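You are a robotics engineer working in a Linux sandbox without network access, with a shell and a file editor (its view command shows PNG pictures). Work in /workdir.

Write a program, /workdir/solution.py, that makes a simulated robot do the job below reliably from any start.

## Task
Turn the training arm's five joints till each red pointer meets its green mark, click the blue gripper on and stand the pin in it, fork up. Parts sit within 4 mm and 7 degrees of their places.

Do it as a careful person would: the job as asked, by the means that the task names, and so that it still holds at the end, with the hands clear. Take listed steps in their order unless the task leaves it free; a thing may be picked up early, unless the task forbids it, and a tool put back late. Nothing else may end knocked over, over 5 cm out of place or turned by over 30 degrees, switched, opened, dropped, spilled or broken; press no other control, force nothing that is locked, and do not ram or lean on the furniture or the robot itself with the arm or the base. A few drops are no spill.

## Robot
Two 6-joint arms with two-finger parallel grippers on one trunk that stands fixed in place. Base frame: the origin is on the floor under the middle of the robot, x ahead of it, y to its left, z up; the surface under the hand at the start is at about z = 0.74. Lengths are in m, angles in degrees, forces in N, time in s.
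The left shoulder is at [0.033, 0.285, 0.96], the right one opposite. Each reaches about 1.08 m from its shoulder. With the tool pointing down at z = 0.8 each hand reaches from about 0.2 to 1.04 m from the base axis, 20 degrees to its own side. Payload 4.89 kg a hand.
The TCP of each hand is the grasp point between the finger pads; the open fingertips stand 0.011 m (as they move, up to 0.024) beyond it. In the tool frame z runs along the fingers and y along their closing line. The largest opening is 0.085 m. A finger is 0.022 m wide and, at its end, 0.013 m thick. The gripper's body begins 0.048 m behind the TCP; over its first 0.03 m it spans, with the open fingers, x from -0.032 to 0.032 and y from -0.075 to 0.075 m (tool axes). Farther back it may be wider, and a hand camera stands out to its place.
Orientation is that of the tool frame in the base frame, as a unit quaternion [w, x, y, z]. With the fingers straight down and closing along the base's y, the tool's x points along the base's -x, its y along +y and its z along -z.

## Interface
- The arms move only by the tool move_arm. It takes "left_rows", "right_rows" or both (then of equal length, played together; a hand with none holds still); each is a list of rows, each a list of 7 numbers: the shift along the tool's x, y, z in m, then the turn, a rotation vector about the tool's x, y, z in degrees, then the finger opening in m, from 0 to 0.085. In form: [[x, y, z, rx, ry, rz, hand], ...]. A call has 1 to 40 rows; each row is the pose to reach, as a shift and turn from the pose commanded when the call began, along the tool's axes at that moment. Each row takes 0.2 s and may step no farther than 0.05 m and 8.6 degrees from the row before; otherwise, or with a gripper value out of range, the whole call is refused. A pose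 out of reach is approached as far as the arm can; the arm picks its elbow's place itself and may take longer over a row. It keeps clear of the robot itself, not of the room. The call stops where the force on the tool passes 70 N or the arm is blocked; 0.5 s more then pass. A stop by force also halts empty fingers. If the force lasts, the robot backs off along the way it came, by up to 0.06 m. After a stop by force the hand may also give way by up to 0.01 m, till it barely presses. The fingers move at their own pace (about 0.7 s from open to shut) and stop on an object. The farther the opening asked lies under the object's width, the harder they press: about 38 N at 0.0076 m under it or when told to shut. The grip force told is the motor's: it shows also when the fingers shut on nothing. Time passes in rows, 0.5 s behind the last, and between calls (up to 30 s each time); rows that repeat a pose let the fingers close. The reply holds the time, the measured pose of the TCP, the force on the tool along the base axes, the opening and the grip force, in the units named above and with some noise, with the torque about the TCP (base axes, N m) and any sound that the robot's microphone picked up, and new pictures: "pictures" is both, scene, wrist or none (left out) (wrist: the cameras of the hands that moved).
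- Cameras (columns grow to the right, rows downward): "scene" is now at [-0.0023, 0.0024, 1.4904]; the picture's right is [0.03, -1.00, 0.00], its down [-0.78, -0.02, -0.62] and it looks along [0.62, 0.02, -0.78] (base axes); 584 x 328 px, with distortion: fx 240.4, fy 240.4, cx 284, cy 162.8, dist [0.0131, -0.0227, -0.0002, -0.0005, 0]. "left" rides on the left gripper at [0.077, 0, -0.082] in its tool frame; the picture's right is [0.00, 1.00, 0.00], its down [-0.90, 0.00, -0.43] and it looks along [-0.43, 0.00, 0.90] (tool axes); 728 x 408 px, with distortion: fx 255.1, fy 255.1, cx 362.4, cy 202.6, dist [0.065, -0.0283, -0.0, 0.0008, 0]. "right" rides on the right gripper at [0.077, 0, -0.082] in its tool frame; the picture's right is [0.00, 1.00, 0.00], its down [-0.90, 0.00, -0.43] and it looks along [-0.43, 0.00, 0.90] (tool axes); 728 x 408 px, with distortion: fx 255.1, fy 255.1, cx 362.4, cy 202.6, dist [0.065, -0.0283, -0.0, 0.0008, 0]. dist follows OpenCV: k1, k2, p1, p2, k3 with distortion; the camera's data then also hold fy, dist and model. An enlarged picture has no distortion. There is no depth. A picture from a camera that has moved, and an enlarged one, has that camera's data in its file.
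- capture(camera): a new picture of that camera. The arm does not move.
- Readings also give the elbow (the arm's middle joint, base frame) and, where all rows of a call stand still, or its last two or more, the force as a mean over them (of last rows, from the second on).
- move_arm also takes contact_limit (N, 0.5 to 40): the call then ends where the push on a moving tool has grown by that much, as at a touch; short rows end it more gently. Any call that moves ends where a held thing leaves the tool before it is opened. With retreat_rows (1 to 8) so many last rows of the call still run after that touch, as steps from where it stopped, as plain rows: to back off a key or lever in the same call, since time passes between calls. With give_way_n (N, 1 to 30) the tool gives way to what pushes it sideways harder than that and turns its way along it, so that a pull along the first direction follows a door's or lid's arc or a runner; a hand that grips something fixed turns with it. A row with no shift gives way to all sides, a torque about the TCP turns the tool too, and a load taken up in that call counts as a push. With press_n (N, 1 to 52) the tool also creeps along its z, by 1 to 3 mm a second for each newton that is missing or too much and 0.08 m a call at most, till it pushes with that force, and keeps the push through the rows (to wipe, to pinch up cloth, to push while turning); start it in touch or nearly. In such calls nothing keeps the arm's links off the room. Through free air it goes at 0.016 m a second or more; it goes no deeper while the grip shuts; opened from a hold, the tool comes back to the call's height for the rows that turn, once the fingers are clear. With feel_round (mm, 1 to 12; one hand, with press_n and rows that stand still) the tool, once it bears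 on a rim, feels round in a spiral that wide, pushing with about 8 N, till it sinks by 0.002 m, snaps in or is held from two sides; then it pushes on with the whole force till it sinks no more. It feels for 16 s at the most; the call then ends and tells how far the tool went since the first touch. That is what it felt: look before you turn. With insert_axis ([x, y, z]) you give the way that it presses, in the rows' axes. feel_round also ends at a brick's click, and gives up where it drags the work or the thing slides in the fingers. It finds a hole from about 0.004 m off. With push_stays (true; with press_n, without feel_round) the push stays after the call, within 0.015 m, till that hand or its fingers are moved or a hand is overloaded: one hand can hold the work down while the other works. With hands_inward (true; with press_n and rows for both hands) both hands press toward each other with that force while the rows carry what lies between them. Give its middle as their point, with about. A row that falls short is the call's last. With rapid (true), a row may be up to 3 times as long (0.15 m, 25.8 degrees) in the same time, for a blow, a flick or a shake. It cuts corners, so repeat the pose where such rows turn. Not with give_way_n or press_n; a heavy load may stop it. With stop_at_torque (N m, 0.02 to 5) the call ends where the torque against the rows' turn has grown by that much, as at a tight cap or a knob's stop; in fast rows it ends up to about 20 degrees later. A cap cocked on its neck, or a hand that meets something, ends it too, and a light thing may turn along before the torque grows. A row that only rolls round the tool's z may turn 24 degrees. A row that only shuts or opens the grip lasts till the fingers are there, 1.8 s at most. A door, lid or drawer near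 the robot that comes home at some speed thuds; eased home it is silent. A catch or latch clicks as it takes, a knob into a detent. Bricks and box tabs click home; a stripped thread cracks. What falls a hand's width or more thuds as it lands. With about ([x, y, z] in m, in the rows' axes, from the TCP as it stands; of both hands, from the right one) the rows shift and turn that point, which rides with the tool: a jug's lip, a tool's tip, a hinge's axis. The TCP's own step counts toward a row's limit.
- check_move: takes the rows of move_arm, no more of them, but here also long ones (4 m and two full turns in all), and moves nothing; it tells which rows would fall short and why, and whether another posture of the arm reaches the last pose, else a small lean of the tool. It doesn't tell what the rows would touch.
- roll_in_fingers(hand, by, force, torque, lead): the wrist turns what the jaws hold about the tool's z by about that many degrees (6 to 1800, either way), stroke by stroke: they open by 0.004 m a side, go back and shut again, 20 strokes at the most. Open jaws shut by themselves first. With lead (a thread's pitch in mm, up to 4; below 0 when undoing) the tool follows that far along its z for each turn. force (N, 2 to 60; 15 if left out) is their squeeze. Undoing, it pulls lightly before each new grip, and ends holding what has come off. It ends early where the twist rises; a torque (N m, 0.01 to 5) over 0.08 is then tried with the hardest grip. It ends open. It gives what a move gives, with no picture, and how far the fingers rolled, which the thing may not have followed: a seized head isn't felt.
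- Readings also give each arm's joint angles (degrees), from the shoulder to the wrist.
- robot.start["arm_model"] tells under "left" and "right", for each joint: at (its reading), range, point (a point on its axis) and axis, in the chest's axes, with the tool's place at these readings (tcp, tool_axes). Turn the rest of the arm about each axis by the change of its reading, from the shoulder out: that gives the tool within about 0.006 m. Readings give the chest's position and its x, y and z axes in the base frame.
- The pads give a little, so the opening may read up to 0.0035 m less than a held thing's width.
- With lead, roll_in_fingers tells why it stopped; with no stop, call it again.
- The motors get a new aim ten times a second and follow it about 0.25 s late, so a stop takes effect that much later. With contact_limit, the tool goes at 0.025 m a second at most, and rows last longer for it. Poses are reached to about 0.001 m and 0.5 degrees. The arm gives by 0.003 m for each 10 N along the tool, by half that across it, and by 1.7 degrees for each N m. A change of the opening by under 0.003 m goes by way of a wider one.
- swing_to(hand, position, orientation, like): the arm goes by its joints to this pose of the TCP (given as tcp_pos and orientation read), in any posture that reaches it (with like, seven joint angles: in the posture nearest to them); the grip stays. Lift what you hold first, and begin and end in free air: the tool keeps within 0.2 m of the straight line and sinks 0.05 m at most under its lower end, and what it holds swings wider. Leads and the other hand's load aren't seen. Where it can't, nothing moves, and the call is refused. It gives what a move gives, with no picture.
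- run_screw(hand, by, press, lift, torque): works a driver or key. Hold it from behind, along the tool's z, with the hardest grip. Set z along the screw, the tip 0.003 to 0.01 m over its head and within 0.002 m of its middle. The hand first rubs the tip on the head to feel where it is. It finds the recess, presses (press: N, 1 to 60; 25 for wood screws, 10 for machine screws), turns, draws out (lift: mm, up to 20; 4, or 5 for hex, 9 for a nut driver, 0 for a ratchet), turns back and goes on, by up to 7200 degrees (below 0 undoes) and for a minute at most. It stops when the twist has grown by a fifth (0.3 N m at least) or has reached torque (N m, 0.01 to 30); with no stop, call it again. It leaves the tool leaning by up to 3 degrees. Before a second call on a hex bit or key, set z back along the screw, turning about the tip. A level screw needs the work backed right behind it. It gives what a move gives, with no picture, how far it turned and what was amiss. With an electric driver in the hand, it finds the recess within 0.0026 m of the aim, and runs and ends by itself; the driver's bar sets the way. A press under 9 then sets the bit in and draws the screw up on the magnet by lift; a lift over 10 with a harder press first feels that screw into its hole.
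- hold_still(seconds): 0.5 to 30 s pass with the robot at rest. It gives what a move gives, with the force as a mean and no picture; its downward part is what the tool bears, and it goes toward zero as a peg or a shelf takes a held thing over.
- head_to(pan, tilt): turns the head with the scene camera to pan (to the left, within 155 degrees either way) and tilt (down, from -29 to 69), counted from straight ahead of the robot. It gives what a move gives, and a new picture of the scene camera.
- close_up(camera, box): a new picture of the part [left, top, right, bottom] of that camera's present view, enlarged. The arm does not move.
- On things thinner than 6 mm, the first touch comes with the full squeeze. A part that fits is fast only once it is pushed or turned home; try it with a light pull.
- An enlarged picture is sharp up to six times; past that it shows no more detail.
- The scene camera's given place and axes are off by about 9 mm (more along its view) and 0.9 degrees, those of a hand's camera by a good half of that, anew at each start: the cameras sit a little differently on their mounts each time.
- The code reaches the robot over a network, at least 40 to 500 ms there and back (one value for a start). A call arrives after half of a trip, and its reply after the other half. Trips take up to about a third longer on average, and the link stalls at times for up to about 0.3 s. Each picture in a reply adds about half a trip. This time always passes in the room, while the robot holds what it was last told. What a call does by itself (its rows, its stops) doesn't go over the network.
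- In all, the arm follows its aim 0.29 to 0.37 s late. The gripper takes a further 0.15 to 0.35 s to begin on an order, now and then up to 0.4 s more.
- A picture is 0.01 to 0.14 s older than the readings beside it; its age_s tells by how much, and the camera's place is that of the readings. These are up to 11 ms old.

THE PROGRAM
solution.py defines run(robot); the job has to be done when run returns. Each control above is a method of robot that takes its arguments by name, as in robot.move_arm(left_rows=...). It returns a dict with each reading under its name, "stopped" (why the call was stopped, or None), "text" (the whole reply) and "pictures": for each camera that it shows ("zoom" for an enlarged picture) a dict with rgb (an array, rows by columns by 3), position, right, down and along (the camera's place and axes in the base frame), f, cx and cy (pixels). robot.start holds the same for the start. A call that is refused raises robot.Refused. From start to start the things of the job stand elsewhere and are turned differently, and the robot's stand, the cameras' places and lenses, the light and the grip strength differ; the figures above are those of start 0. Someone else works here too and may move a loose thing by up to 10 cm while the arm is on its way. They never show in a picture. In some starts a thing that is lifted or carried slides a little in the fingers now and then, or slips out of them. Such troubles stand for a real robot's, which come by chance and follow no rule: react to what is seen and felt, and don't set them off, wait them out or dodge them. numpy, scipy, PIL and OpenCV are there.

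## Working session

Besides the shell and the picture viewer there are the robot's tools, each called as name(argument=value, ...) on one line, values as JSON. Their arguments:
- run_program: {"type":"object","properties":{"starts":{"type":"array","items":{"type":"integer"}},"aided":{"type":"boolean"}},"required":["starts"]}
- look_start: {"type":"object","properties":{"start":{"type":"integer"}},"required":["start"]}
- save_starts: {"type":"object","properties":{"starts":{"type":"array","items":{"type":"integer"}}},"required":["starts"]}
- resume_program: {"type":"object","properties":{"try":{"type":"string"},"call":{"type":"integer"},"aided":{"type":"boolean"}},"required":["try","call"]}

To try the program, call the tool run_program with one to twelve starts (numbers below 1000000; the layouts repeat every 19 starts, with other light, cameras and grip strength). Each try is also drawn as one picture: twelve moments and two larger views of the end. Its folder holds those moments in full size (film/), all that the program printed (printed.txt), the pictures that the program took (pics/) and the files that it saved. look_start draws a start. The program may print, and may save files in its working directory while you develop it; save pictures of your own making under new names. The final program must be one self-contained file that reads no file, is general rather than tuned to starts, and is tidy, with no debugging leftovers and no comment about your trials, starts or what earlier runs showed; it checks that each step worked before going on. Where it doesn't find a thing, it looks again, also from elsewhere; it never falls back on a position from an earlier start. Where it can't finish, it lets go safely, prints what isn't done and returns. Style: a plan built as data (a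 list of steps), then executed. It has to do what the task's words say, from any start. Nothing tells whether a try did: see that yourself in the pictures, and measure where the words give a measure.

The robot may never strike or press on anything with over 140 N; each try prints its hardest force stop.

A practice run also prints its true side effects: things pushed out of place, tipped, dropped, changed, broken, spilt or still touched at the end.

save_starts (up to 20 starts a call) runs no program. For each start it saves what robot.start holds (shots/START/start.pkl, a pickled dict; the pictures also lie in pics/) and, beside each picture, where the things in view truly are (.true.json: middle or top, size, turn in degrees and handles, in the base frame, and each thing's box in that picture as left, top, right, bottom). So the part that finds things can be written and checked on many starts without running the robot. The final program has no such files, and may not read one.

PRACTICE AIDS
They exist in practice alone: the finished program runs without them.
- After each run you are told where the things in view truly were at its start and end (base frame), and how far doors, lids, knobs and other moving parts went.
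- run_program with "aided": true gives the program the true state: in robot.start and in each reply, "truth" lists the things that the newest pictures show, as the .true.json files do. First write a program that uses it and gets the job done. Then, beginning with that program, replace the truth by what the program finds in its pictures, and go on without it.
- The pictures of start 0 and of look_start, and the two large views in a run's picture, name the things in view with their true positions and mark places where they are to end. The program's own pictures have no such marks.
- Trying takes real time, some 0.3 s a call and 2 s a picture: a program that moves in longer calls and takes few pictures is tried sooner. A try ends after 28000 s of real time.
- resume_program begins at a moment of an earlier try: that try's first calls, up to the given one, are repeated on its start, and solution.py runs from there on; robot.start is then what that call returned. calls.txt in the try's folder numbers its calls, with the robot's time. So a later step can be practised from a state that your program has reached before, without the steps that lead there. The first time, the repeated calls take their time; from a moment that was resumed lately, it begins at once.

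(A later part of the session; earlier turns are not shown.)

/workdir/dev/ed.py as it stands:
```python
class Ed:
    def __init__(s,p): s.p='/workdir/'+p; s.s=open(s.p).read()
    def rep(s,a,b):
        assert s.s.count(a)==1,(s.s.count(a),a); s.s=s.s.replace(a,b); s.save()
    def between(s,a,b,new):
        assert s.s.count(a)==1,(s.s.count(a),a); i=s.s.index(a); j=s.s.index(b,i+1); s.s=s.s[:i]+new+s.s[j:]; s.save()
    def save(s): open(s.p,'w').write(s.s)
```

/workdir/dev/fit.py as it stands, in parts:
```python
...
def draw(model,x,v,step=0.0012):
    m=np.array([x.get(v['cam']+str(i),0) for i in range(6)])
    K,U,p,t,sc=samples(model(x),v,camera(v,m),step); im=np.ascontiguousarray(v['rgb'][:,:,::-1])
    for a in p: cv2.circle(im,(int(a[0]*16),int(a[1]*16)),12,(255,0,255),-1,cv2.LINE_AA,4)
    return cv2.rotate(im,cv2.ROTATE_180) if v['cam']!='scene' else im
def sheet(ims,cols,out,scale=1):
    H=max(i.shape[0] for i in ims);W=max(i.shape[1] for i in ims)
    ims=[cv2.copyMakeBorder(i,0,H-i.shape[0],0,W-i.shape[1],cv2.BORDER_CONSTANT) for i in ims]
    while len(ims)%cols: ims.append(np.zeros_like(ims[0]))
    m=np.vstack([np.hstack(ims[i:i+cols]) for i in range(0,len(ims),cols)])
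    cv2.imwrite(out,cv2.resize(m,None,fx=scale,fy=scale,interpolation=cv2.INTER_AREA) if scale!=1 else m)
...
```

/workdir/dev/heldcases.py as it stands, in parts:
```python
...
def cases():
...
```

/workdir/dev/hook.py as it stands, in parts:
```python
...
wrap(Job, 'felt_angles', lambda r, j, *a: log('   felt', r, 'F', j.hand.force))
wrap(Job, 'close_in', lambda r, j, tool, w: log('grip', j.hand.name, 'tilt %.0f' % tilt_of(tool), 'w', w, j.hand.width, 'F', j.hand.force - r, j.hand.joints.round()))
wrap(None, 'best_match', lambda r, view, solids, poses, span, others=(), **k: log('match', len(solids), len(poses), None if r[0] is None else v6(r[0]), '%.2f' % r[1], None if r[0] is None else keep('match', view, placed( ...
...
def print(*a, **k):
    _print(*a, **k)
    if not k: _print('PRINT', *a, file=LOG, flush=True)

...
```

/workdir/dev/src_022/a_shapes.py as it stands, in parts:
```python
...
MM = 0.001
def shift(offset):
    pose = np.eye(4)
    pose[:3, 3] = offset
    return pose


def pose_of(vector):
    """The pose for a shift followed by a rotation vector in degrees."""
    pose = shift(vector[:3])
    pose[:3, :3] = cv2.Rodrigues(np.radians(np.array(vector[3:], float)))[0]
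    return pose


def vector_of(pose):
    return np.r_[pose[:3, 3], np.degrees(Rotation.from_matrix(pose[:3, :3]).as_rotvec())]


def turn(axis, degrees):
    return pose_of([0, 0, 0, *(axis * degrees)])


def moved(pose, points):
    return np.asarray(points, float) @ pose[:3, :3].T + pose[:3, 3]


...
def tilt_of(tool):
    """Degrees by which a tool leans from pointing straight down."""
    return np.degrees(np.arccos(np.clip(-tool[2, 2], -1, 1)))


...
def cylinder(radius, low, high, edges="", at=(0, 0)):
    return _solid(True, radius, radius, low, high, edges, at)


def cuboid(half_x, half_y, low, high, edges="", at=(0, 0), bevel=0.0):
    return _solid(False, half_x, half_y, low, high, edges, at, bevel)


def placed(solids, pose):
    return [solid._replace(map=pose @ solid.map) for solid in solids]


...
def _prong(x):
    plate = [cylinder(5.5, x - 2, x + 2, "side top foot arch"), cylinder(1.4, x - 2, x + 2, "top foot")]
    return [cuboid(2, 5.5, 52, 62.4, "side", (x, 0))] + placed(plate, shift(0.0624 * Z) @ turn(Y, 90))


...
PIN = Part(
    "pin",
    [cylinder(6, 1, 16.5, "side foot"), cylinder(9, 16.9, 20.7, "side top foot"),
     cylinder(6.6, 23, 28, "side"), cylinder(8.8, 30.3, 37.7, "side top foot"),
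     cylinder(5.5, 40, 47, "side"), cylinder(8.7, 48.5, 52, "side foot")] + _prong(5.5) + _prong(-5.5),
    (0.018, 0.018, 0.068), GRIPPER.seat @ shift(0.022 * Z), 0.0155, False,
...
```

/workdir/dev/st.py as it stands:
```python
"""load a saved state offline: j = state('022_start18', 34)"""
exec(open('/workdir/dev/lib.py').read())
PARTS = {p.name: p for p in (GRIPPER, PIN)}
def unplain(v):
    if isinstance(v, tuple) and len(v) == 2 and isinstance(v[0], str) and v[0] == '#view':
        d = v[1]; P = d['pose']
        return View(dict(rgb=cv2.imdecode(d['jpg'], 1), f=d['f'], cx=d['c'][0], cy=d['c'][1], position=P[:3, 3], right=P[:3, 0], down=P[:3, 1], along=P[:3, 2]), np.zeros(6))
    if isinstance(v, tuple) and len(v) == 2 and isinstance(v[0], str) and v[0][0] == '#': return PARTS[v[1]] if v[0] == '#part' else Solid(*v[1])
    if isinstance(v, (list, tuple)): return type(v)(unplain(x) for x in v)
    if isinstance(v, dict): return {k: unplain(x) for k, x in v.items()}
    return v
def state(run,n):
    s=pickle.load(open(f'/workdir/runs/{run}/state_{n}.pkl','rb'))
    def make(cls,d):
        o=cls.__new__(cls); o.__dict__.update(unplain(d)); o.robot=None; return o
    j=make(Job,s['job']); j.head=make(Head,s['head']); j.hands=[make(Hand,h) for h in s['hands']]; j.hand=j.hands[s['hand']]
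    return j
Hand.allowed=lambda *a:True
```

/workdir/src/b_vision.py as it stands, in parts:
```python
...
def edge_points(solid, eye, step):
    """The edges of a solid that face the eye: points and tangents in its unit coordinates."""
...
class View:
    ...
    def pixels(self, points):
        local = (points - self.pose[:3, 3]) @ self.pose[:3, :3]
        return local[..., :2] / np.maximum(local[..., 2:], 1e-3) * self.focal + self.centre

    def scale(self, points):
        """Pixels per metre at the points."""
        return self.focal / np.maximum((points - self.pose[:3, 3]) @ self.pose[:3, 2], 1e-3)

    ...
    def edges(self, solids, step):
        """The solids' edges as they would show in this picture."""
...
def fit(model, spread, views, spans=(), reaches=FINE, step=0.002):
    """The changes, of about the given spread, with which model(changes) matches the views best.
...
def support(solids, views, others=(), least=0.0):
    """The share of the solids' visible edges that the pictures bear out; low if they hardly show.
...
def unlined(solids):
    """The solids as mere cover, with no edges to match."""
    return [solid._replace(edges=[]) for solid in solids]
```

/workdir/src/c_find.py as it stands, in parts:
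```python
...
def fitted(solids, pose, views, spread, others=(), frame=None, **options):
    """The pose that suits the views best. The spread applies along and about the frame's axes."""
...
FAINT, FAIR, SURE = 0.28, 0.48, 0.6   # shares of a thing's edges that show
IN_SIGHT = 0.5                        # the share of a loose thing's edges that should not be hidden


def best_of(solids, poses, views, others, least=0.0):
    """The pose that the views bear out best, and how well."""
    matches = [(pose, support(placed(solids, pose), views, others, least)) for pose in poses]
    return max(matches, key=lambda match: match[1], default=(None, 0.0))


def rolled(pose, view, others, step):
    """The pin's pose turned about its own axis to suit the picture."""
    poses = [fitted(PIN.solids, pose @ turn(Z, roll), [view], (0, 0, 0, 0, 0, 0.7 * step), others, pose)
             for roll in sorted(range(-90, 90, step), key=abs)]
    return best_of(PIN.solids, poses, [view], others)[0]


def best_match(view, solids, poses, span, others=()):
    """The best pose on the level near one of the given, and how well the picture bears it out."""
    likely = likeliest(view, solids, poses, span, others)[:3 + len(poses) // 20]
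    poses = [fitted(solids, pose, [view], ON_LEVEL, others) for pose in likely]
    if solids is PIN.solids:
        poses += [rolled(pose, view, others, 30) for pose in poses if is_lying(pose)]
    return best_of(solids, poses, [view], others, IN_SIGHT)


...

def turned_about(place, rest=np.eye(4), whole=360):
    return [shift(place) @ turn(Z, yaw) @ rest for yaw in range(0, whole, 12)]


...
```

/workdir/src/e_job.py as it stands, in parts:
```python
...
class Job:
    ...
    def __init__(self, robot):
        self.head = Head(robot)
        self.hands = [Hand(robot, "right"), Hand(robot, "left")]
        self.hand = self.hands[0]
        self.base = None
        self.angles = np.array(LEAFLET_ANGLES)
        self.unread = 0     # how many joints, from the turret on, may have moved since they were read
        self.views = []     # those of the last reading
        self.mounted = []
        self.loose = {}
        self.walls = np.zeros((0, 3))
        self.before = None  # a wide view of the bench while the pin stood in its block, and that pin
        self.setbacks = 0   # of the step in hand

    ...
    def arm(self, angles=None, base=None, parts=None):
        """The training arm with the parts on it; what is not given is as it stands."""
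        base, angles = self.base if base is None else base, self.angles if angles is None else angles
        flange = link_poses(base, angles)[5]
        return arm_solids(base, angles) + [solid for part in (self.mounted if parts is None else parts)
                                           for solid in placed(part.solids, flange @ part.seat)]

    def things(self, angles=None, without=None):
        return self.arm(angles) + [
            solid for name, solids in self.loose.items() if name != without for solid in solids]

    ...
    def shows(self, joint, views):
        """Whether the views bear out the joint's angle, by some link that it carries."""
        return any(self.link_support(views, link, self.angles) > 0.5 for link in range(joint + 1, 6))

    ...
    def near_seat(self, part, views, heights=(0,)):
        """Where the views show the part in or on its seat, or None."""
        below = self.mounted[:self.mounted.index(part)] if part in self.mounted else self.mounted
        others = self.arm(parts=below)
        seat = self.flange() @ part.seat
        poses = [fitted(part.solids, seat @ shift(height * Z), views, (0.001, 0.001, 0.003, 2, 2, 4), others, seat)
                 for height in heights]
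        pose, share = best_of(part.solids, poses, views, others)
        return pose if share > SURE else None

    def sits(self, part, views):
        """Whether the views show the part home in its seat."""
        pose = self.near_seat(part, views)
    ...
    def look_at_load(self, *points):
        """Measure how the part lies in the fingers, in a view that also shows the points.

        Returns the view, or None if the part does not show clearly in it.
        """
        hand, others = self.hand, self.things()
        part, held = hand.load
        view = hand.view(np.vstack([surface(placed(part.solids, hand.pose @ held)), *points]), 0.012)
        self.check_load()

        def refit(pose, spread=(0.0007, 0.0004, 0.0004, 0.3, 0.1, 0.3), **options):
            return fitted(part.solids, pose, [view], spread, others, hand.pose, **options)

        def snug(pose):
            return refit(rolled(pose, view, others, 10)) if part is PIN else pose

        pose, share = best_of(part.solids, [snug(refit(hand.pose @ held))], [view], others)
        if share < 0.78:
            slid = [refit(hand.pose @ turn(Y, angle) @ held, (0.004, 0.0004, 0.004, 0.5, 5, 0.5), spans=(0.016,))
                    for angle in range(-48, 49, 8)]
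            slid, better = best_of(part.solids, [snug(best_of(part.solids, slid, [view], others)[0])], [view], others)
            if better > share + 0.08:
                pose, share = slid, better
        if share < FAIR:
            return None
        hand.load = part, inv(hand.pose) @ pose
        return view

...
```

```bash
cd /workdir && export OMP_NUM_THREADS=1 && python3 - <<'EOF'
exec(open('/workdir/dev/ed.py').read())
e=Ed('src/c_find.py')
e.between('def rolled(pose','def best_match','''def rolled(pose, view, others, most, step):
    """The pin's pose turned about its own axis, by up to about `most` degrees, to suit the picture."""
    poses = [fitted(PIN.solids, pose @ turn(Z, roll), [view], (0, 0, 0, 0, 0, 0.7 * step), others, pose)
             for roll in sorted(range(-most, most + 1, step), key=abs)]
    return best_of(PIN.solids, poses, [view], others)[0]


''')
e.rep('rolled(pose, view, others, 30)','rolled(pose, view, others, 90, 30)')
e.rep('''def turned_about(''','''def in_fingers(part, tool, held, view, others):
    """The pose of a part that was last known at `held` in the tool's frame, and how well it shows.

    The less the picture bears that out, the farther the part is thought to have slid.
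    """
    def refit(pose, spread=(0.0007, 0.0004, 0.0004, 0.3, 0.1, 0.3), **options):
        return fitted(part.solids, pose, [view], spread, others, tool, **options)

    def snug(poses, roll):
        pose = best_of(part.solids, poses, [view], others, HELD_IN_SIGHT)[0]
        pose = refit(rolled(pose, view, others, roll, 10)) if part is PIN else pose
        return best_of(part.solids, [pose], [view], others, HELD_IN_SIGHT)

    pose, share = snug([refit(tool @ held)], 20)
    for enough, tip, span, roll in ((0.76, 12, 0.006, 20), (SURE, 42, 0.016, 90)):
        if share < enough:
            slid, better = snug([refit(tool @ turn(Y, angle) @ held, (0.002, 0.0004, 0.004, 0.5, 4, 0.5), spans=(span,))
                                 for angle in range(-tip, tip + 1, 6)], roll)
            if better > share + 0.08:
                pose, share = slid, better
    return pose, share


def turned_about(''')
e.rep('''IN_SIGHT = 0.5                        # the share of a loose thing's edges that should not be hidden
''','''IN_SIGHT, HELD_IN_SIGHT = 0.5, 0.5    # the shares of a loose and a held thing's edges that should not be hidden
''')
e=Ed('src/e_job.py')
e.between('''
        def refit(pose, spread=(0.0007''','''        if share < FAIR:
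            return None
        hand.load''','''        pose, share = in_fingers(part, hand.pose, held, view, self.things())
''')
e.rep('''        hand, others = self.hand, self.things()
        part, held = hand.load
        view = hand.view(np.vstack''','''        hand = self.hand
        part, held = hand.load
        view = hand.view(np.vstack''')
EOF
cat > dev/t4.py <<'EOF'
import sys
__name__='x'
exec(open('/workdir/dev/heldcases.py').read())
import time
for k,(s,j,v,tool,held) in enumerate(cases()):
    others=j.arm()
    P=placed(PIN.solids,tool@held)
    tot=sum(len(edge_points(x,v.pose[:3,3],0.0015)[0]) for x in P); vis=len(v.edges(P+unlined(others),0.0015).pixel)
    t=time.time(); p,sh=in_fingers(PIN,tool,held,v,others); t=time.time()-t
    d=vector_of(inv(tool@held)@p)
    print(s,'vis %.2f'%(vis/tot),'share %.2f'%sh,(d*[1000,1000,1000,1,1,1]).round(1),'%.1fs'%t, 'tilt %.0f'%tilt_of(tool))
EOF
timeout 500 python3 dev/t4.py
```

```text
19 vis 0.82 share 0.73 [ 0.3 -0.8 -0.3 -0.   0.   7.3] 2.0s tilt 15
19 vis 0.82 share 0.75 [-0.4  0.8 -0.3  0.  -0.   9.6] 2.1s tilt 17
19 vis 0.82 share 0.74 [-0.4  0.8 -0.3  0.   0.   9.4] 2.2s tilt 17
29 vis 0.74 share 0.83 [-0.  -0.1 -0.1 -0.  -0.2  2.1] 0.9s tilt 0
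29 vis 0.74 share 0.84 [ 0.1  0.1 -0.1  0.   0.2 -1.1] 0.7s tilt 0
29 vis 0.74 share 0.85 [ 0.1  0.1 -0.1  0.   0.1 -0.6] 0.8s tilt 0
35 vis 0.75 share 0.81 [-0.2 -0.   0.  -0.  -0.1  9.9] 0.8s tilt 1
35 vis 0.75 share 0.81 [ 0.3  0.1  0.1  0.   0.  12.6] 0.7s tilt 0
35 vis 0.75 share 0.80 [-0.3 -0.1  0.  -0.   0.  10.2] 0.7s tilt 3
36 vis 0.74 share 0.82 [ 0.4 -0.1 -0.   0.   0.1  1.8] 0.7s tilt 0
36 vis 0.74 share 0.82 [ 0.4 -0.1 -0.   0.   0.1  1.2] 0.7s tilt 0
36 vis 0.74 share 0.82 [ 0.4 -0.1 -0.   0.   0.  -0.3] 0.7s tilt 0
37 vis 0.76 share 0.78 [ 0.5 -0.1 -0.1 -0.  -0.   3.3] 0.7s tilt 0
37 vis 0.76 share 0.80 [ 0.5 -0.2 -0.1 -0.  -0.   0.4] 0.7s tilt 0
37 vis 0.76 share 0.77 [ 0.5 -0.2 -0.1 -0.   0.1  3.8] 0.7s tilt 0
23 vis 0.75 share 0.80 [ 0.6  0.9  0.2  0.  -0.2  1.5] 0.7s tilt 0
23 vis 0.75 share 0.80 [-0.7 -0.9  0.2  0.   0.2  1.3] 0.7s tilt 2
23 vis 0.75 share 0.81 [ 0.6  0.9  0.2  0.  -0.2  1.1] 0.7s tilt 2
24 vis 0.73 share 0.73 [  0.5  -0.2   0.2   0.    0.  -14.7] 2.0s tilt 0
24 vis 0.73 share 0.75 [ 0.5 -0.1  0.2 -0.   0.  -2.7] 2.0s tilt 0
24 vis 0.73 share 0.74 [  0.6  -0.3   0.2   0.    0.  -14.8] 2.3s tilt 0
```

```bash
cd /workdir && export OMP_NUM_THREADS=1 && python3 - <<'EOF'
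exec(open('/workdir/dev/ed.py').read())
e=Ed('src/c_find.py')
e.rep('''IN_SIGHT, HELD_IN_SIGHT = 0.5, 0.5    # the shares of a loose and a held thing's edges that should not be hidden
''','''IN_SIGHT = 0.5                        # the share of a part's edges that should not be hidden
''')
s=open('src/c_find.py').read().replace('HELD_IN_SIGHT','IN_SIGHT'); open('src/c_find.py','w').write(s)
EOF
cat > dev/t5.py <<'EOF'
import sys
__name__='x'
exec(open('/workdir/dev/heldcases.py').read())
ims=[]
for k,(s,j,v,tool,held) in enumerate(cases()):
    if s not in (24,35,29) or k%3!=2: continue
    others=j.arm()
    p,sh=in_fingers(PIN,tool,held,v,others)
    r0=vector_of(inv(tool@held)@p)[5]
    c=v.pixels(moved(p,(0,0,0.055))).astype(int)
    for roll in (None,-r0-7,0):
        im=v.rgb[...,::-1].copy(); K=3
        im=cv2.resize(im,None,fx=K,fy=K,interpolation=cv2.INTER_CUBIC)
        if roll is not None: im=draw(v,placed(PIN.solids,p@turn(Z,roll))+unlined(others),0.0007,im=im,k=K)
        x0=max(0,c[0]*K-220); y0=max(0,c[1]*K-200)
        ims.append(cv2.rotate(im[y0:y0+400,x0:x0+440],cv2.ROTATE_180))
    print(s,r0,v.scale(p[:3,3]))
sheet('/tmp/a.png',ims,3)
EOF
timeout 500 python3 dev/t5.py
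```

```text
29 -0.5858067216356252 3980.936403926997
35 10.225730142039817 4545.935328489535
24 -14.794518848740054 3931.1830503663027
```

View /tmp/a.png

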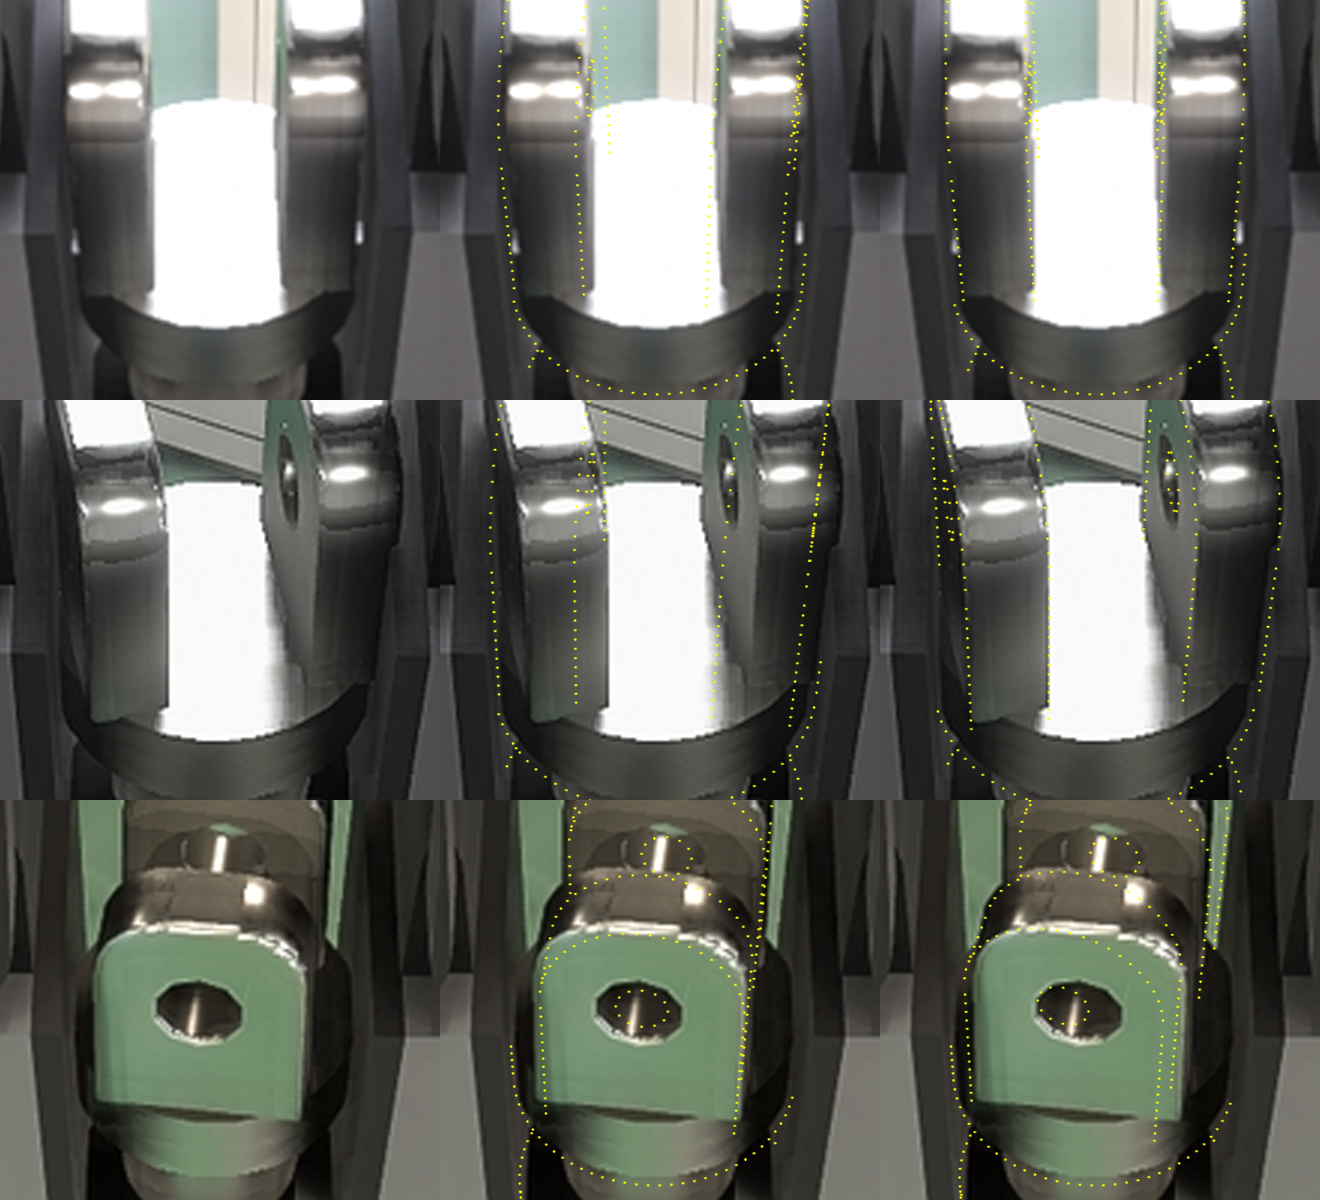

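```bash
cd /workdir && export OMP_NUM_THREADS=1 && cat > dev/t6.py <<'EOF'
import sys
__name__='x'
exec(open('/workdir/dev/heldcases.py').read())
def prong(x,q):
    w,r,h,t,o,hh=q
    x=np.sign(x)*o
    plate = [cylinder(w, x - t, x + t, "side top foot arch")]
    hole=[cylinder(r, x - t, x + t, "top foot")]
    return [cuboid(t, w, 52, h, "side", (x, 0))] + placed(plate, shift(h*MM * Z) @ turn(Y, 90))+ placed(hole, shift(hh*MM * Z) @ turn(Y, 90))
q0=np.array([5.5,2.3,62.4,2,5.5,62.4])
def pin(q): return PIN.solids[:6]+prong(5.5,q)+prong(-5.5,q)
for k,(s,j,v,tool,held) in enumerate(cases()):
    if k%3==0: continue
    others=j.arm()
    PIN.solids=pin(q0)
    p,sh=in_fingers(PIN,tool,held,v,others)
    def model(c):
        return placed(pin(q0+c[:6]),tool@pose_of([c[6],c[7],c[8],0,0,0])@inv(tool)@p@turn(Z,c[9]))+unlined(others)
    c=fit(model,[.3,.3,.5,.2,.2,.5,.0003,.0003,.0002,3],[v],step=0.0005,reaches=(0.001,0.0007,0.0005,0.0004))
    print(s,'flat' if abs((inv(tool)@p)[0,0])>.7 else 'slot','%.2f'%sh,(q0+c[:6]).round(2),(c[6:9]*1000).round(2),'roll %.1f %.1f'%(vector_of(inv(tool@held)@p)[5],c[9]), '%.2f'%support(model(c)[:12],[v],others))
EOF
timeout 500 python3 dev/t6.py
```

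```text
19 slot 0.74 [ 5.5   2.3  62.4   1.99  5.53 62.39] [ 0.02 -0.01 -0.  ] roll 7.0 -0.2 0.74
19 slot 0.81 [ 5.51  2.3  62.42  1.95  5.53 62.41] [-0.01 -0.04 -0.01] roll 3.6 -0.8 0.79
29 slot 0.84 [ 5.5   2.3  62.39  2.01  5.46 62.4 ] [-0.02  0.   -0.  ] roll -0.8 1.4 0.84
29 slot 0.86 [ 5.5   2.3  62.4   1.99  5.48 62.4 ] [-0.   -0.02 -0.  ] roll -0.4 1.2 0.83
35 slot 0.80 [ 5.53  2.3  62.44  1.99  5.51 62.38] [ 0.    0.03 -0.  ] roll 11.1 0.4 0.80
35 slot 0.81 [ 5.53  2.29 62.44  1.99  5.48 62.38] [-0.    0.04 -0.  ] roll 10.7 0.4 0.82
36 slot 0.83 [ 5.51  2.3  62.42  2.02  5.47 62.4 ] [-0.   -0.01 -0.  ] roll 1.1 -1.0 0.81
36 slot 0.81 [ 5.51  2.3  62.41  2.02  5.47 62.4 ] [-0.  0. -0.] roll -0.2 0.1 0.81
37 slot 0.75 [ 5.49  2.3  62.38  1.98  5.46 62.4 ] [-0.    0.01  0.  ] roll 3.4 -1.1 0.78
37 slot 0.77 [ 5.5   2.3  62.4   2.    5.47 62.4 ] [-0.01  0.01 -0.  ] roll 3.2 -0.7 0.78
23 slot 0.81 [ 5.5   2.3  62.42  2.07  5.47 62.38] [-0.03 -0.   -0.01] roll 0.2 0.7 0.81
23 slot 0.80 [ 5.52  2.3  62.44  2.06  5.55 62.39] [-0.02 -0.05 -0.01] roll 2.6 -0.1 0.82
24 flat 0.77 [ 5.52  2.3  62.51  2.    5.5  62.43] [ 0.02 -0.   -0.01] roll -2.8 -0.4 0.76
24 flat 0.75 [ 5.55  2.29 62.51  1.99  5.51 62.44] [ 0.03 -0.   -0.01] roll -2.9 -0.6 0.74
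```

```bash
cd /workdir && export OMP_NUM_THREADS=1 && python3 - <<'EOF'
exec(open('/workdir/dev/ed.py').read())
e=Ed('src/a_shapes.py')
e.rep('cylinder(1.4, x - 2, x + 2, "top foot")','cylinder(2.3, x - 2, x + 2, "top foot")')
e=Ed('src/c_find.py')
e.between('def rolled(pose','def best_match','''def rolled(pose, views, others, most, step):
    """The pin's pose turned about its own axis, by up to about `most` degrees, to suit the views."""
    poses = [fitted(PIN.solids, pose @ turn(Z, roll), views, (0, 0, 0, 0, 0, 0.7 * step), others, pose)
             for roll in sorted(range(-most, most + 1, step), key=abs)]
    return best_of(PIN.solids, poses, views, others)[0]


''')
e.rep('rolled(pose, view, others, 90, 30)','rolled(pose, [view], others, 90, 30)')
e.rep('rolled(pose, view, others, roll, 10)','rolled(pose, [view], others, roll, 10)')
e=Ed('src/e_job.py')
e.rep('''        pose, share = best_of(part.solids, poses, views, others)
        return pose if share > SURE else None
''','''        pose, share = best_of(part.solids, poses, views, others)
        if share < SURE:
            return None
        return rolled(pose, views, others, 10, 10) if part is PIN else pose
''')
EOF
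./build.sh dev/hook.py
```

```text
1846 solution.py
```

run_program(starts=[38,40,41,44,45,46,47,52])

```text
start 38: the program ran to its end; ended at 591 s after 365 calls; force stops 0; side effects: none; picture: runs/027_start38/film.png
truly, at the start (base frame, m): sample clevis pin middle [0.475, 0.222, 0.778], turned -94.0 degrees; blue gripper middle [0.586, -0.254, 0.759], turned -133.0 degrees; training arm wrist middle [0.69, 0.196, 0.875], turned to 120.0 degrees (shut 120.0, open 0.0); training arm flange middle [0.717, 0.221, 0.854], turned to 90.0 degrees (shut 90.0, open 0.0); training arm forearm middle [0.677, 0.128, 0.908], turned to -60.0 degrees (shut -60.0, open 0.0); training arm upper link middle [0.647, 0.041, 0.888], turned to 60.0 degrees (shut 60.0, open 0.0); black pin block middle [0.475, 0.222, 0.749], turned -118.0 degrees; training arm turret middle [0.654, -0.009, 0.807], turned to -45.0 degrees (shut -45.0, open 0.0); leaflet middle [0.872, -0.298, 0.873], turned -79.0 degrees
truly, at the end (base frame, m): sample clevis pin middle [0.535, 0.035, 0.993], turned -90.0 degrees; blue gripper middle [0.535, 0.034, 0.956], turned 90.0 degrees
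truly, parts that move: training arm wrist turns from 120 (shut) to 0 (open) degrees: 120 at the start, -0.1 to 120.2 on the way, 0.2 at the end; training arm flange turns from 90 (shut) to 0 (open) degrees: 90 at the start, 0 to 90.8 on the way, 0 at the end; training arm forearm turns from -60 (shut) to 0 (open) degrees: -60 at the start, -60 to 0.3 on the way, 0.3 at the end; training arm upper link turns from 60 (shut) to 0 (open) degrees: 60 at the start, -0.4 to 60.5 on the way, -0.2 at the end; training arm turret turns from -45 (shut) to 0 (open) degrees: -45 at the start, -45 to 1.2 on the way, -0.1 at the end
Done: the pointers are on their marks, the gripper is on and the pin stands in it.

start 40: the program ran to its end; ended at 643 s after 413 calls; force stops 0; side effects: none; picture: runs/027_start40/film.png
truly, at the start (base frame, m): sample clevis pin middle [0.642, 0.145, 0.778], turned -37.0 degrees; blue gripper middle [0.555, 0.006, 0.759], turned -12.0 degrees; training arm upper link middle [0.597, -0.059, 0.888], turned to 60.0 degrees (shut 60.0, open 0.0); training arm turret middle [0.604, -0.109, 0.807], turned to -45.0 degrees (shut -45.0, open 0.0); training arm flange middle [0.667, 0.121, 0.854], turned to 90.0 degrees (shut 90.0, open 0.0); training arm wrist middle [0.64, 0.096, 0.875], turned to 120.0 degrees (shut 120.0, open 0.0); training arm forearm middle [0.627, 0.028, 0.908], turned to -60.0 degrees (shut -60.0, open 0.0); leaflet middle [0.805, -0.328, 0.873], turned -90.0 degrees; black pin block middle [0.642, 0.145, 0.749], turned -61.0 degrees; gold cover disc middle [0.475, 0.6, 0.744], turned -90.0 degrees
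truly, at the end (base frame, m): sample clevis pin middle [0.485, -0.066, 0.993], turned 89.0 degrees; blue gripper middle [0.485, -0.066, 0.955], turned 89.0 degrees; gold cover disc middle [0.475, 0.6, 0.744], turned -90.0 degrees
truly, parts that move: training arm upper link turns from 60 (shut) to 0 (open) degrees: 60 at the start, -0.1 to 60.3 on the way, 0 at the end; training arm turret turns from -45 (shut) to 0 (open) degrees: -45 at the start, -45 to 1.1 on the way, 0.2 at the end; training arm flange turns from 90 (shut) to 0 (open) degrees: 90 at the start, -0.3 to 90.2 on the way, -0 at the end; training arm wrist turns from 120 (shut) to 0 (open) degrees: 120 at the start, -0.2 to 120.2 on the way, 0 at the end; training arm forearm turns from -60 (shut) to 0 (open) degrees: -60 at the start, -60 to 0.3 on the way, 0.3 at the end
While trying to stand the pin in the gripper: the right hand was stopped on its way.
Done: the pointers are on their marks, the gripper is on and the pin stands in it.

start 41: the program ran to its end; ended at 850 s after 464 calls; force stops 0; side effects: none; picture: runs/027_start41/film.png
truly, at the start (base frame, m): sample clevis pin middle [0.499, 0.07, 0.778], turned -75.0 degrees; blue gripper middle [0.495, -0.258, 0.759], turned 154.0 degrees; training arm wrist middle [0.59, 0.096, 0.875], turned to 120.0 degrees (shut 120.0, open 0.0); training arm flange middle [0.617, 0.122, 0.854], turned to 90.0 degrees (shut 90.0, open 0.0); training arm forearm middle [0.577, 0.028, 0.908], turned to -60.0 degrees (shut -60.0, open 0.0); training arm upper link middle [0.547, -0.059, 0.888], turned to 60.0 degrees (shut 60.0, open 0.0); black pin block middle [0.499, 0.07, 0.749], turned -99.0 degrees; training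 arm turret middle [0.554, -0.109, 0.807], turned to -45.0 degrees (shut -45.0, open 0.0); leaflet middle [0.764, -0.329, 0.873], turned -82.0 degrees
truly, at the end (base frame, m): sample clevis pin middle [0.435, -0.065, 0.992], turned -91.0 degrees; blue gripper middle [0.435, -0.066, 0.954], turned -90.0 degrees; gold cover disc middle [0.425, 0.6, 0.744], turned -90.0 degrees
truly, parts that move: training arm wrist turns from 120 (shut) to 0 (open) degrees: 120 at the start, -0.7 to 120.2 on the way, 0.1 at the end; training arm flange turns from 90 (shut) to 0 (open) degrees: 90 at the start, -0.8 to 90.3 on the way, -0.5 at the end; training arm forearm turns from -60 (shut) to 0 (open) degrees: -60 at the start, -60 to 1.5 on the way, 0.8 at the end; training arm upper link turns from 60 (shut) to 0 (open) degrees: 60 at the start, -0.1 to 60.3 on the way, 0.1 at the end; training arm turret turns from -45 (shut) to 0 (open) degrees: -45 at the start, -45.1 to 1.4 on the way, 0.3 at the end
While trying to click the blue gripper on: the right hand was stopped on its way.
While trying to click the blue gripper on: the right hand was stopped on its way.
Done: the pointers are on their marks, the gripper is on and the pin stands in it.

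start 44: the program ran to its end; ended at 747 s after 449 calls; force stops 0; side effects: none; picture: runs/027_start44/film.png
truly, at the start (base frame, m): sample clevis pin middle [0.424, 0.096, 0.778], turned -61.0 degrees; blue gripper middle [0.3, -0.067, 0.759], turned 54.0 degrees; training arm wrist middle [0.49, 0.096, 0.875], turned to 120.0 degrees (shut 120.0, open 0.0); training arm flange middle [0.517, 0.122, 0.854], turned to 90.0 degrees (shut 90.0, open 0.0); training arm forearm middle [0.477, 0.028, 0.908], turned to -60.0 degrees (shut -60.0, open 0.0); leaflet middle [0.596, -0.343, 0.873], turned -108.0 degrees; training arm upper link middle [0.447, -0.059, 0.888], turned to 60.0 degrees (shut 60.0, open 0.0); black pin block middle [0.424, 0.096, 0.749], turned -85.0 degrees; training arm turret middle [0.454, -0.109, 0.807], turned to -45.0 degrees (shut -45.0, open 0.0)
truly, at the end (base frame, m): sample clevis pin middle [0.335, -0.068, 0.992], turned -88.0 degrees; blue gripper middle [0.334, -0.069, 0.955], turned 91.0 degrees; gold cover disc middle [0.325, 0.6, 0.744], turned -90.0 degrees
truly, parts that move: training arm wrist turns from 120 (shut) to 0 (open) degrees: 120 at the start, -1.1 to 120.2 on the way, -0.1 at the end; training arm flange turns from 90 (shut) to 0 (open) degrees: 90 at the start, -0.3 to 90 on the way, -0 at the end; training arm forearm turns from -60 (shut) to 0 (open) degrees: -60 at the start, -60.3 to 0.9 on the way, 0.9 at the end; training arm upper link turns from 60 (shut) to 0 (open) degrees: 60 at the start, -0.8 to 60.3 on the way, -0.2 at the end; training arm turret turns from -45 (shut) to 0 (open) degrees: -45 at the start, -45.2 to 1.2 on the way, 1.1 at the end
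While trying to click the blue gripper on: the blue gripper slid in the fingers.
Done: the pointers are on their marks, the gripper is on and the pin stands in it.

start 45: the program ran to its end; ended at 600 s after 364 calls; force stops 0; side effects: none; picture: runs/027_start45/film.png
truly, at the start (base frame, m): sample clevis pin middle [0.35, 0.236, 0.778], turned -93.0 degrees; blue gripper middle [0.339, -0.167, 0.759], turned 23.0 degrees; leaflet middle [0.66, -0.25, 0.873], turned -100.0 degrees; training arm wrist middle [0.54, 0.146, 0.875], turned to 120.0 degrees (shut 120.0, open 0.0); training arm flange middle [0.567, 0.171, 0.854], turned to 90.0 degrees (shut 90.0, open 0.0); training arm forearm middle [0.527, 0.078, 0.908], turned to -60.0 degrees (shut -60.0, open 0.0); training arm turret middle [0.504, -0.059, 0.807], turned to -45.0 degrees (shut -45.0, open 0.0); training arm upper link middle [0.497, -0.009, 0.888], turned to 60.0 degrees (shut 60.0, open 0.0); black pin block middle [0.35, 0.236, 0.749], turned -117.0 degrees
truly, at the end (base frame, m): sample clevis pin middle [0.385, -0.015, 0.992], turned -87.0 degrees; blue gripper middle [0.385, -0.016, 0.955], turned -90.0 degrees; gold cover disc middle [0.375, 0.65, 0.744], turned -90.0 degrees
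truly, parts that move: training arm wrist turns from 120 (shut) to 0 (open) degrees: 120 at the start, -0.1 to 120.2 on the way, 0.1 at the end; training arm flange turns from 90 (shut) to 0 (open) degrees: 90 at the start, -0.6 to 90.7 on the way, 0.3 at the end; training arm forearm turns from -60 (shut) to 0 (open) degrees: -60 at the start, -60 to 0.7 on the way, 0.5 at the end; training arm turret turns from -45 (shut) to 0 (open) degrees: -45 at the start, -45 to 1.6 on the way, -0.1 at the end; training arm upper link turns from 60 (shut) to 0 (open) degrees: 60 at the start, -0.4 to 60.3 on the way, -0.1 at the end
Done: the pointers are on their marks, the gripper is on and the pin stands in it.

start 46: the program ran to its end; ended at 709 s after 386 calls; force stops 0; side effects: none; picture: runs/027_start46/film.png
truly, at the start (base frame, m): sample clevis pin middle [0.877, 0.128, 0.778], turned -59.0 degrees; blue gripper middle [0.706, -0.317, 0.759], turned -41.0 degrees; training arm turret middle [0.804, -0.159, 0.807], turned to -45.0 degrees (shut -45.0, open 0.0); training arm upper link middle [0.797, -0.109, 0.888], turned to 60.0 degrees (shut 60.0, open 0.0); leaflet middle [0.989, -0.391, 0.873], turned -100.0 degrees
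truly, at the end (base frame, m): sample clevis pin middle [0.685, -0.113, 0.992], turned -89.0 degrees; blue gripper middle [0.685, -0.115, 0.955], turned -90.0 degrees
truly, parts that move: training arm turret turns from -45 (shut) to 0 (open) degrees: -45 at the start, -45.2 to 1.2 on the way, -0.3 at the end; training arm upper link turns from 60 (shut) to 0 (open) degrees: 60 at the start, -0.3 to 60 on the way, -0 at the end; training arm forearm turns from -60 (shut) to 0 (open) degrees: -60 at the start, -60 to 0.8 on the way, 0.8 at the end; training arm wrist turns from 120 (shut) to 0 (open) degrees: 120 at the start, 0.2 to 120.2 on the way, 0.3 at the end; training arm flange turns from 90 (shut) to 0 (open) degrees: 90 at the start, 0 to 90.1 on the way, 0 at the end
While trying to find the training arm: the training arm is not to be seen.
While trying to find the training arm: the training arm is not to be seen.
While trying to find the training arm: the training arm is not to be seen.
While trying to find the training arm: the training arm is not to be seen.
While trying to find the training arm: the training arm is not to be seen.
Done: the pointers are on their marks, the gripper is on and the pin stands in it.

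start 47: the program ran to its end; ended at 596 s after 355 calls; force stops 0; side effects: none; picture: runs/027_start47/film.png
truly, at the start (base frame, m): sample clevis pin middle [0.707, 0.157, 0.778], turned -101.0 degrees; blue gripper middle [0.54, -0.197, 0.759], turned 86.0 degrees; training arm wrist middle [0.69, 0.196, 0.875], turned to 120.0 degrees (shut 120.0, open 0.0); training arm flange middle [0.717, 0.221, 0.854], turned to 90.0 degrees (shut 90.0, open 0.0); training arm forearm middle [0.677, 0.128, 0.908], turned to -60.0 degrees (shut -60.0, open 0.0); leaflet middle [0.829, -0.283, 0.873], turned -108.0 degrees; black pin block middle [0.707, 0.157, 0.749], turned -125.0 degrees; training arm upper link middle [0.647, 0.041, 0.888], turned to 60.0 degrees (shut 60.0, open 0.0); training arm turret middle [0.654, -0.009, 0.807], turned to -45.0 degrees (shut -45.0, open 0.0)
truly, at the end (base frame, m): sample clevis pin middle [0.535, 0.032, 0.992], turned -91.0 degrees; blue gripper middle [0.535, 0.032, 0.955], turned 90.0 degrees
truly, parts that move: training arm wrist turns from 120 (shut) to 0 (open) degrees: 120 at the start, -0.4 to 120.2 on the way, -0.4 at the end; training arm flange turns from 90 (shut) to 0 (open) degrees: 90 at the start, -0.3 to 90.2 on the way, -0.1 at the end; training arm forearm turns from -60 (shut) to 0 (open) degrees: -60 at the start, -60 to 0.7 on the way, 0.7 at the end; training arm upper link turns from 60 (shut) to 0 (open) degrees: 60 at the start, -0.3 to 60.3 on the way, -0.2 at the end; training arm turret turns from -45 (shut) to 0 (open) degrees: -45 at the start, -45 to 1.3 on the way, 0.6 at the end
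Done: the pointers are on their marks, the gripper is on and the pin stands in it.

start 52: the program ran to its end; ended at 585 s after 353 calls; force stops 0; side effects: none; picture: runs/027_start52/film.png
truly, at the start (base frame, m): sample clevis pin middle [0.631, 0.195, 0.778], turned -89.0 degrees; blue gripper middle [0.518, -0.14, 0.759], turned 4.0 degrees; training arm wrist middle [0.64, 0.196, 0.875], turned to 120.0 degrees (shut 120.0, open 0.0); training arm forearm middle [0.627, 0.128, 0.908], turned to -60.0 degrees (shut -60.0, open 0.0); training arm flange middle [0.667, 0.221, 0.854], turned to 90.0 degrees (shut 90.0, open 0.0); training arm upper link middle [0.597, 0.041, 0.888], turned to 60.0 degrees (shut 60.0, open 0.0); black pin block middle [0.631, 0.195, 0.749], turned -113.0 degrees; training arm turret middle [0.604, -0.009, 0.807], turned to -45.0 degrees (shut -45.0, open 0.0); leaflet middle [0.835, -0.289, 0.873], turned -95.0 degrees
truly, at the end (base frame, m): sample clevis pin middle [0.485, 0.035, 0.992], turned -87.0 degrees; blue gripper middle [0.485, 0.035, 0.955], turned -90.0 degrees
truly, parts that move: training arm wrist turns from 120 (shut) to 0 (open) degrees: 120 at the start, -0.4 to 120.2 on the way, -0.2 at the end; training arm forearm turns from -60 (shut) to 0 (open) degrees: -60 at the start, -60 to 0.7 on the way, 0.7 at the end; training arm flange turns from 90 (shut) to 0 (open) degrees: 90 at the start, 0 to 90 on the way, 0.3 at the end; training arm upper link turns from 60 (shut) to 0 (open) degrees: 60 at the start, -0.1 to 60.1 on the way, 0 at the end; training arm turret turns from -45 (shut) to 0 (open) degrees: -45 at the start, -45.1 to 1.1 on the way, -0.3 at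 the end
Done: the pointers are on their marks, the gripper is on and the pin stands in it.
```

```bash
cd /workdir; grep -h -B2 -A2 'SHORT' runs/027_start4[01]/log.txt | cut -c1-700; echo; grep -h 'SHORT' runs/027_start{38,44,45,46,47,52}/log.txt | cut -c1-300
```

```text
grip right tilt 0 w 0.018 0.0178 F [ 0.1 -0.3  1.3] [ 35.  55.  61. 116.  90. -20.]
   STOPPED stopped in row 8 (right hand): the held thing left the tool; the commanded pose is now the measured one [ 0.6 -0.5 -0.3]
   SHORT right 15 [ 484.37  -66.81 1045.86    0.29  180.     -0.13] [624.3   98.6  945.3  -62.57 164.61   1.06] [ 32.6  38.2  68.7 110.9  90.1  -9. ] t: 445.3 | left_tcp_pos: [0.3598, 0.5496, 1.1683] | left_orientation: [-0.001, 0.0, 1.0, -0.001] | left_contact_force: [0.8, -1.2, -0.9] | left_moment: [0.02, 0.02, 0.01] | left_width: 0.0853 | left_grip_force: 0.0 | left_joint angles: [-47.7, -26.2, 0.0, 106.0, 79.7, 90.0, -47.7] | left_elbow: [-0.0635, 0.2746, 1.3396] | right_tcp_pos: [0.6243, 0.0986, 0.9453] | right_orientation: [0.034, -0.355, 0.934, 0.006] | right
PRINT While trying to stand the pin in the gripper: the right hand was stopped on its way.
   RECOVER 0
--
   STOPPED stopped in row 23 (right hand): the held thing left the tool; the commanded pose is now the measured one [-0.3 -0.3  1. ]
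   heard ['heard: thud']
   SHORT right 26 [433.5  -64.57 994.46   0.13 165.     0.2 ] [ 369.1   -73.7  1003.     -4.01  165.71   -0.33] [ 35.9  -6.5 121.4 126.6  98.2  32.2] t: 424.1 | left_tcp_pos: [0.3596, 0.5497, 1.1709] | left_orientation: [0.0, -0.001, 1.0, 0.0] | left_contact_force: [0.5, 0.6, 1.0] | left_moment: [0.0, 0.0, 0.01] | left_width: 0.0852 | left_grip_force: 0.1 | left_joint angles: [-47.6, -26.2, 0.0, 105.6, 79.4, 90.0, -47.5] | left_elbow: [-0.0605, 0.2775, 1.3395] | right_tcp_pos: [0.3691, -0.0737, 1.003] | right_orientation: [0.124, -0.024, 0.992, -0.002] | right_conta
PRINT While trying to click the blue gripper on: the right hand was stopped on its way.
   RECOVER 0
--
   STOPPED stopped in row 16 (right hand): the held thing left the tool; the commanded pose is now the measured one [-0.2 -1.1  0.5]
   heard ['heard: thud']
   SHORT right 18 [433.48 -64.65 994.56   0.17 165.     0.28] [ 379.1  -121.4   992.8   -30.57  163.92    3.69] [ 25.9 -12.  127.8 129.3  91.    4.6] t: 482.8 | left_tcp_pos: [0.3586, 0.5491, 1.1721] | left_orientation: [0.001, -0.001, 1.0, 0.001] | left_contact_force: [-0.4, -0.5, 0.5] | left_moment: [0.05, -0.03, 0.02] | left_width: 0.0852 | left_grip_force: 0.1 | left_joint angles: [-47.6, -26.3, 0.0, 105.6, 79.4, 90.0, -47.6] | left_elbow: [-0.0622, 0.2766, 1.3433] | right_tcp_pos: [0.3791, -0.1214, 0.9928] | right_orientation: [0.115, -0.182, 0.976, 0.022] | ri
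PRINT While trying to click the blue gripper on: the right hand was stopped on its way.
   RECOVER 1

   SHORT right 12 [ 356.36 -310.24  768.23   -0.6  -179.4    -0.38] [ 357.5  -311.3   771.5     0.36 -179.08   -0.  ] [ -4.9   7.  152.2 158.3  90.1  -5.1] t: 136.3 | left_tcp_pos: [0.3589, 0.55, 1.1697] | left_orientation: [0.0, 0.0, 1.0, 0.0] | left_contact_force: [-0.5, -0.2, 0.4] | left_moment: 
```

```bash
cd /workdir && grep -h '^angles\|^==\|felt\|calibrated' runs/027_start44/log.txt | cut -c1-140 | tail -32; ls runs/027_start46/pics | head -20
```

```text
== 14 read the joints t 377.3 cpu 59 call 220
angles [ 0.66 -0.51  0.33  0.72 89.77] offset 1.5 support [0.8  0.83 0.79 0.93 0.77 0.84] 1 13 14
== 15 turn the flange to its mark t 384.7 cpu 61 call 226
   felt [-0.18 -0.52  0.23  0.12  0.33] F [1.2 1.6 0.6]
   felt [-0.17 -0.6   0.26  0.17  0.33] F [ 0.  -0.3  1.7]
   felt [-0.31 -0.3   0.19 -0.06 -0.01] F [ 1.2 -1.9  3.1]
== 16 read the joints t 421.1 cpu 62 call 245
angles [ 0.02 -0.57  0.34 -0.12  0.04] offset 1.5 support [0.91 0.8  0.64 0.93 0.79 0.89] 1 15 16
== 17 true the joints up t 428.6 cpu 64 call 251
   felt [ 0.46  0.79 -0.37 -0.76 -0.44] F [0.8 0.  0.7]
   felt [ 0.46  0.57 -0.17 -0.4  -0.44] F [-0.2  0.3 -0.5]
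   felt [ 0.46  0.46 -0.12 -0.23 -0.44] F [ 0.8  1.8 -0.6]
   felt [ 0.46  0.59 -0.12 -0.35 -0.44] F [-3.4  0.8  1. ]
== 18 read the joints t 462.3 cpu 65 call 273
angles [ 0.32 -0.37  0.5   0.39 -0.07] offset 1.0 support [0.85 0.82 0.85 0.96 0.79 0.81] 1 17 18
== 19 click the blue gripper on t 467.4 cpu 66 call 279
== 20 read the joints t 518.9 cpu 76 call 308
angles [ 0.39 -0.48  0.45  0.37 -0.14] offset 1.3 support [0.82 0.79 0.54 0.88 0.76 0.83] 1 24 25
== 21 click the blue gripper on t 527.2 cpu 78 call 313
== 22 read the joints t 579.8 cpu 81 call 344
angles [ 0.54 -0.31  0.43 -0.82  0.01] offset 3.3 support [0.62 0.87 0.76 0.93 0.62 0.34] 1 29 30
== 23 bring back joints that gave way t 587.1 cpu 83 call 350
   felt [ 0.77 -0.09 -0.   -0.36  0.17] F [-2.8  1.5 -0.2]
   felt [ 0.88 -0.2  -0.01  0.44 -0.41] F [-1.9  2.6  1.5]
   felt [ 0.88 -0.15  0.02  0.36 -0.41] F [-2.8  1.5  1.1]
   felt [ 0.88 -0.24  0.12  0.47 -0.41] F [-2.6  2.   1.9]
== 24 read the joints t 620.1 cpu 84 call 371
angles [ 0.99 -0.25  0.83 -0.05 -0.39] offset 2.8 support [0.76 0.89 0.75 0.92 0.74 0.42] 1 31 32
== 25 stand the pin in the gripper t 625.3 cpu 86 call 377
== 26 read the joints t 732.2 cpu 96 call 441
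angles [ 0.96 -0.19  0.88 -0.19 -0.36] offset 2.9 support [0.8  0.81 0.75 0.91 0.7  0.78] 1 40 41
== 27 take the hands clear t 738.5 cpu 99 call 447
000_left.json
000_left.png
000_right.json
000_right.png
000_scene.json
000_scene.png
004_scene.json
004_scene.png
005_zoom.json
005_zoom.png
006_zoom.json
006_zoom.png
007_zoom.json
007_zoom.png
008_zoom.json
008_zoom.png
010_zoom.json
010_zoom.png
011_zoom.json
011_zoom.png
```

```bash
cd /workdir && for s in 38 40 41 45 46 47 52; do echo "-- $s"; grep -h '^angles\|^==' runs/027_start$s/log.txt | grep -v 'read the joints' | cut -c1-62 | sed 's/ t [0-9.]* cpu.*//; s/ support.*//' | awk '/true the|flange to/{f=1} f' | paste -sd' ' | sed 's/  */ /g; s/angles//g; s/== [0-9]* /\n  /g' | cut -c1-120; done; grep -A12 -m1 'true the joints' runs/027_start47/log.txt | cut -c1-120
```

```text
-- 38

  turn the flange to its mark  [ 0.18 -0.21 -0.11 0.34 -0.02] offset 0.5 
  click the blue gripper on  [ 0.12 -0.16 -0.19 0.42 0.27] offset 0.5 
  stand the pin in the gripper  [ 0.05 -0.05 -0.04 0.45 -0.16] offset 0.6 
  take the hands clear
-- 40

  turn the flange to its mark  [ 0.29 -0.07 0.22 -0.05 -0.5 ] offset 0.8 
  click the blue gripper on  [ 0.38 -0.05 -0.05 0.18 -0.73] offset 0.7 
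  stand the pin in the gripper  [ 0.51 0.05 -0.21 0.26 -0.64] offset 0.8 
  stand the pin in the gripper  [ 0.43 -0.14 0.14 0.36 -1.13] offset 0.7 
  take the hands clear
-- 41

  turn the flange to its mark  [-0.62 0.02 0.18 -0.35 0.4 ] offset 1.1 
  click the blue gripper on  [-0.59 0.02 0.13 -0.35 0.35] offset 1.0 
  click the blue gripper on  [-0.56 0.04 0.12 -0.32 0.36] offset 1.0 
  click the blue gripper on  [-0.54 0.09 0.14 -0.68 0.06] offset 0.7 
  stand the pin in the gripper  [ 0.33 0.17 1.15 0.64 -0.26] offset 3.1 
  bring back joints that gave way  [ 0.53 0.24 0.33 0.61 -0.26] offset 1.4 
  take the hands clear
-- 45

  turn the flange to its mark  [ 0.2 -0.39 0.15 0.33 -0.43] offset 0.8 
  click the blue gripper on  [ 0.4 -0.18 -0.25 0.3 -0.17] offset 1.2 
  stand the pin in the gripper  [-0.07 0.1 0.2 1.2 0.31] offset 3.1 
  bring back joints that gave way  [ 0.05 0.04 -0.03 0.41 0.39] offset 0.8 
  take the hands clear
-- 46

  turn the flange to its mark  [-0.24 -0.24 0.22 0.48 0.44] offset 1.1 
  click the blue gripper on  [-0.3 -0.16 0.18 0.23 0.44] offset 0.9 
  stand the pin in the gripper  [-0.02 0.26 0.38 0.66 0.19] offset 2.6 
  take the hands clear
-- 47

  turn the flange to its mark  [-0.26 -0.19 -0.02 0.19 0.41] offset 0.5 
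  click the blue gripper on  [ 0.86 -0.18 0.31 -0.19 -0.37] offset 2.5 
  stand the pin in the gripper  [ 0.93 -0.23 0.38 -0.1 -0.18] offset 2.6 
  take the hands clear
-- 52

  turn the flange to its mark  [-0.25 0.1 0.13 -0.29 0.53] offset 0.5 
  click the blue gripper on  [-0.44 0.15 0.17 0.12 1.3 ] offset 1.8 
  stand the pin in the gripper  [-0.07 0.16 0.24 -0.1 1.45] offset 0.8 
  take the hands clear
```

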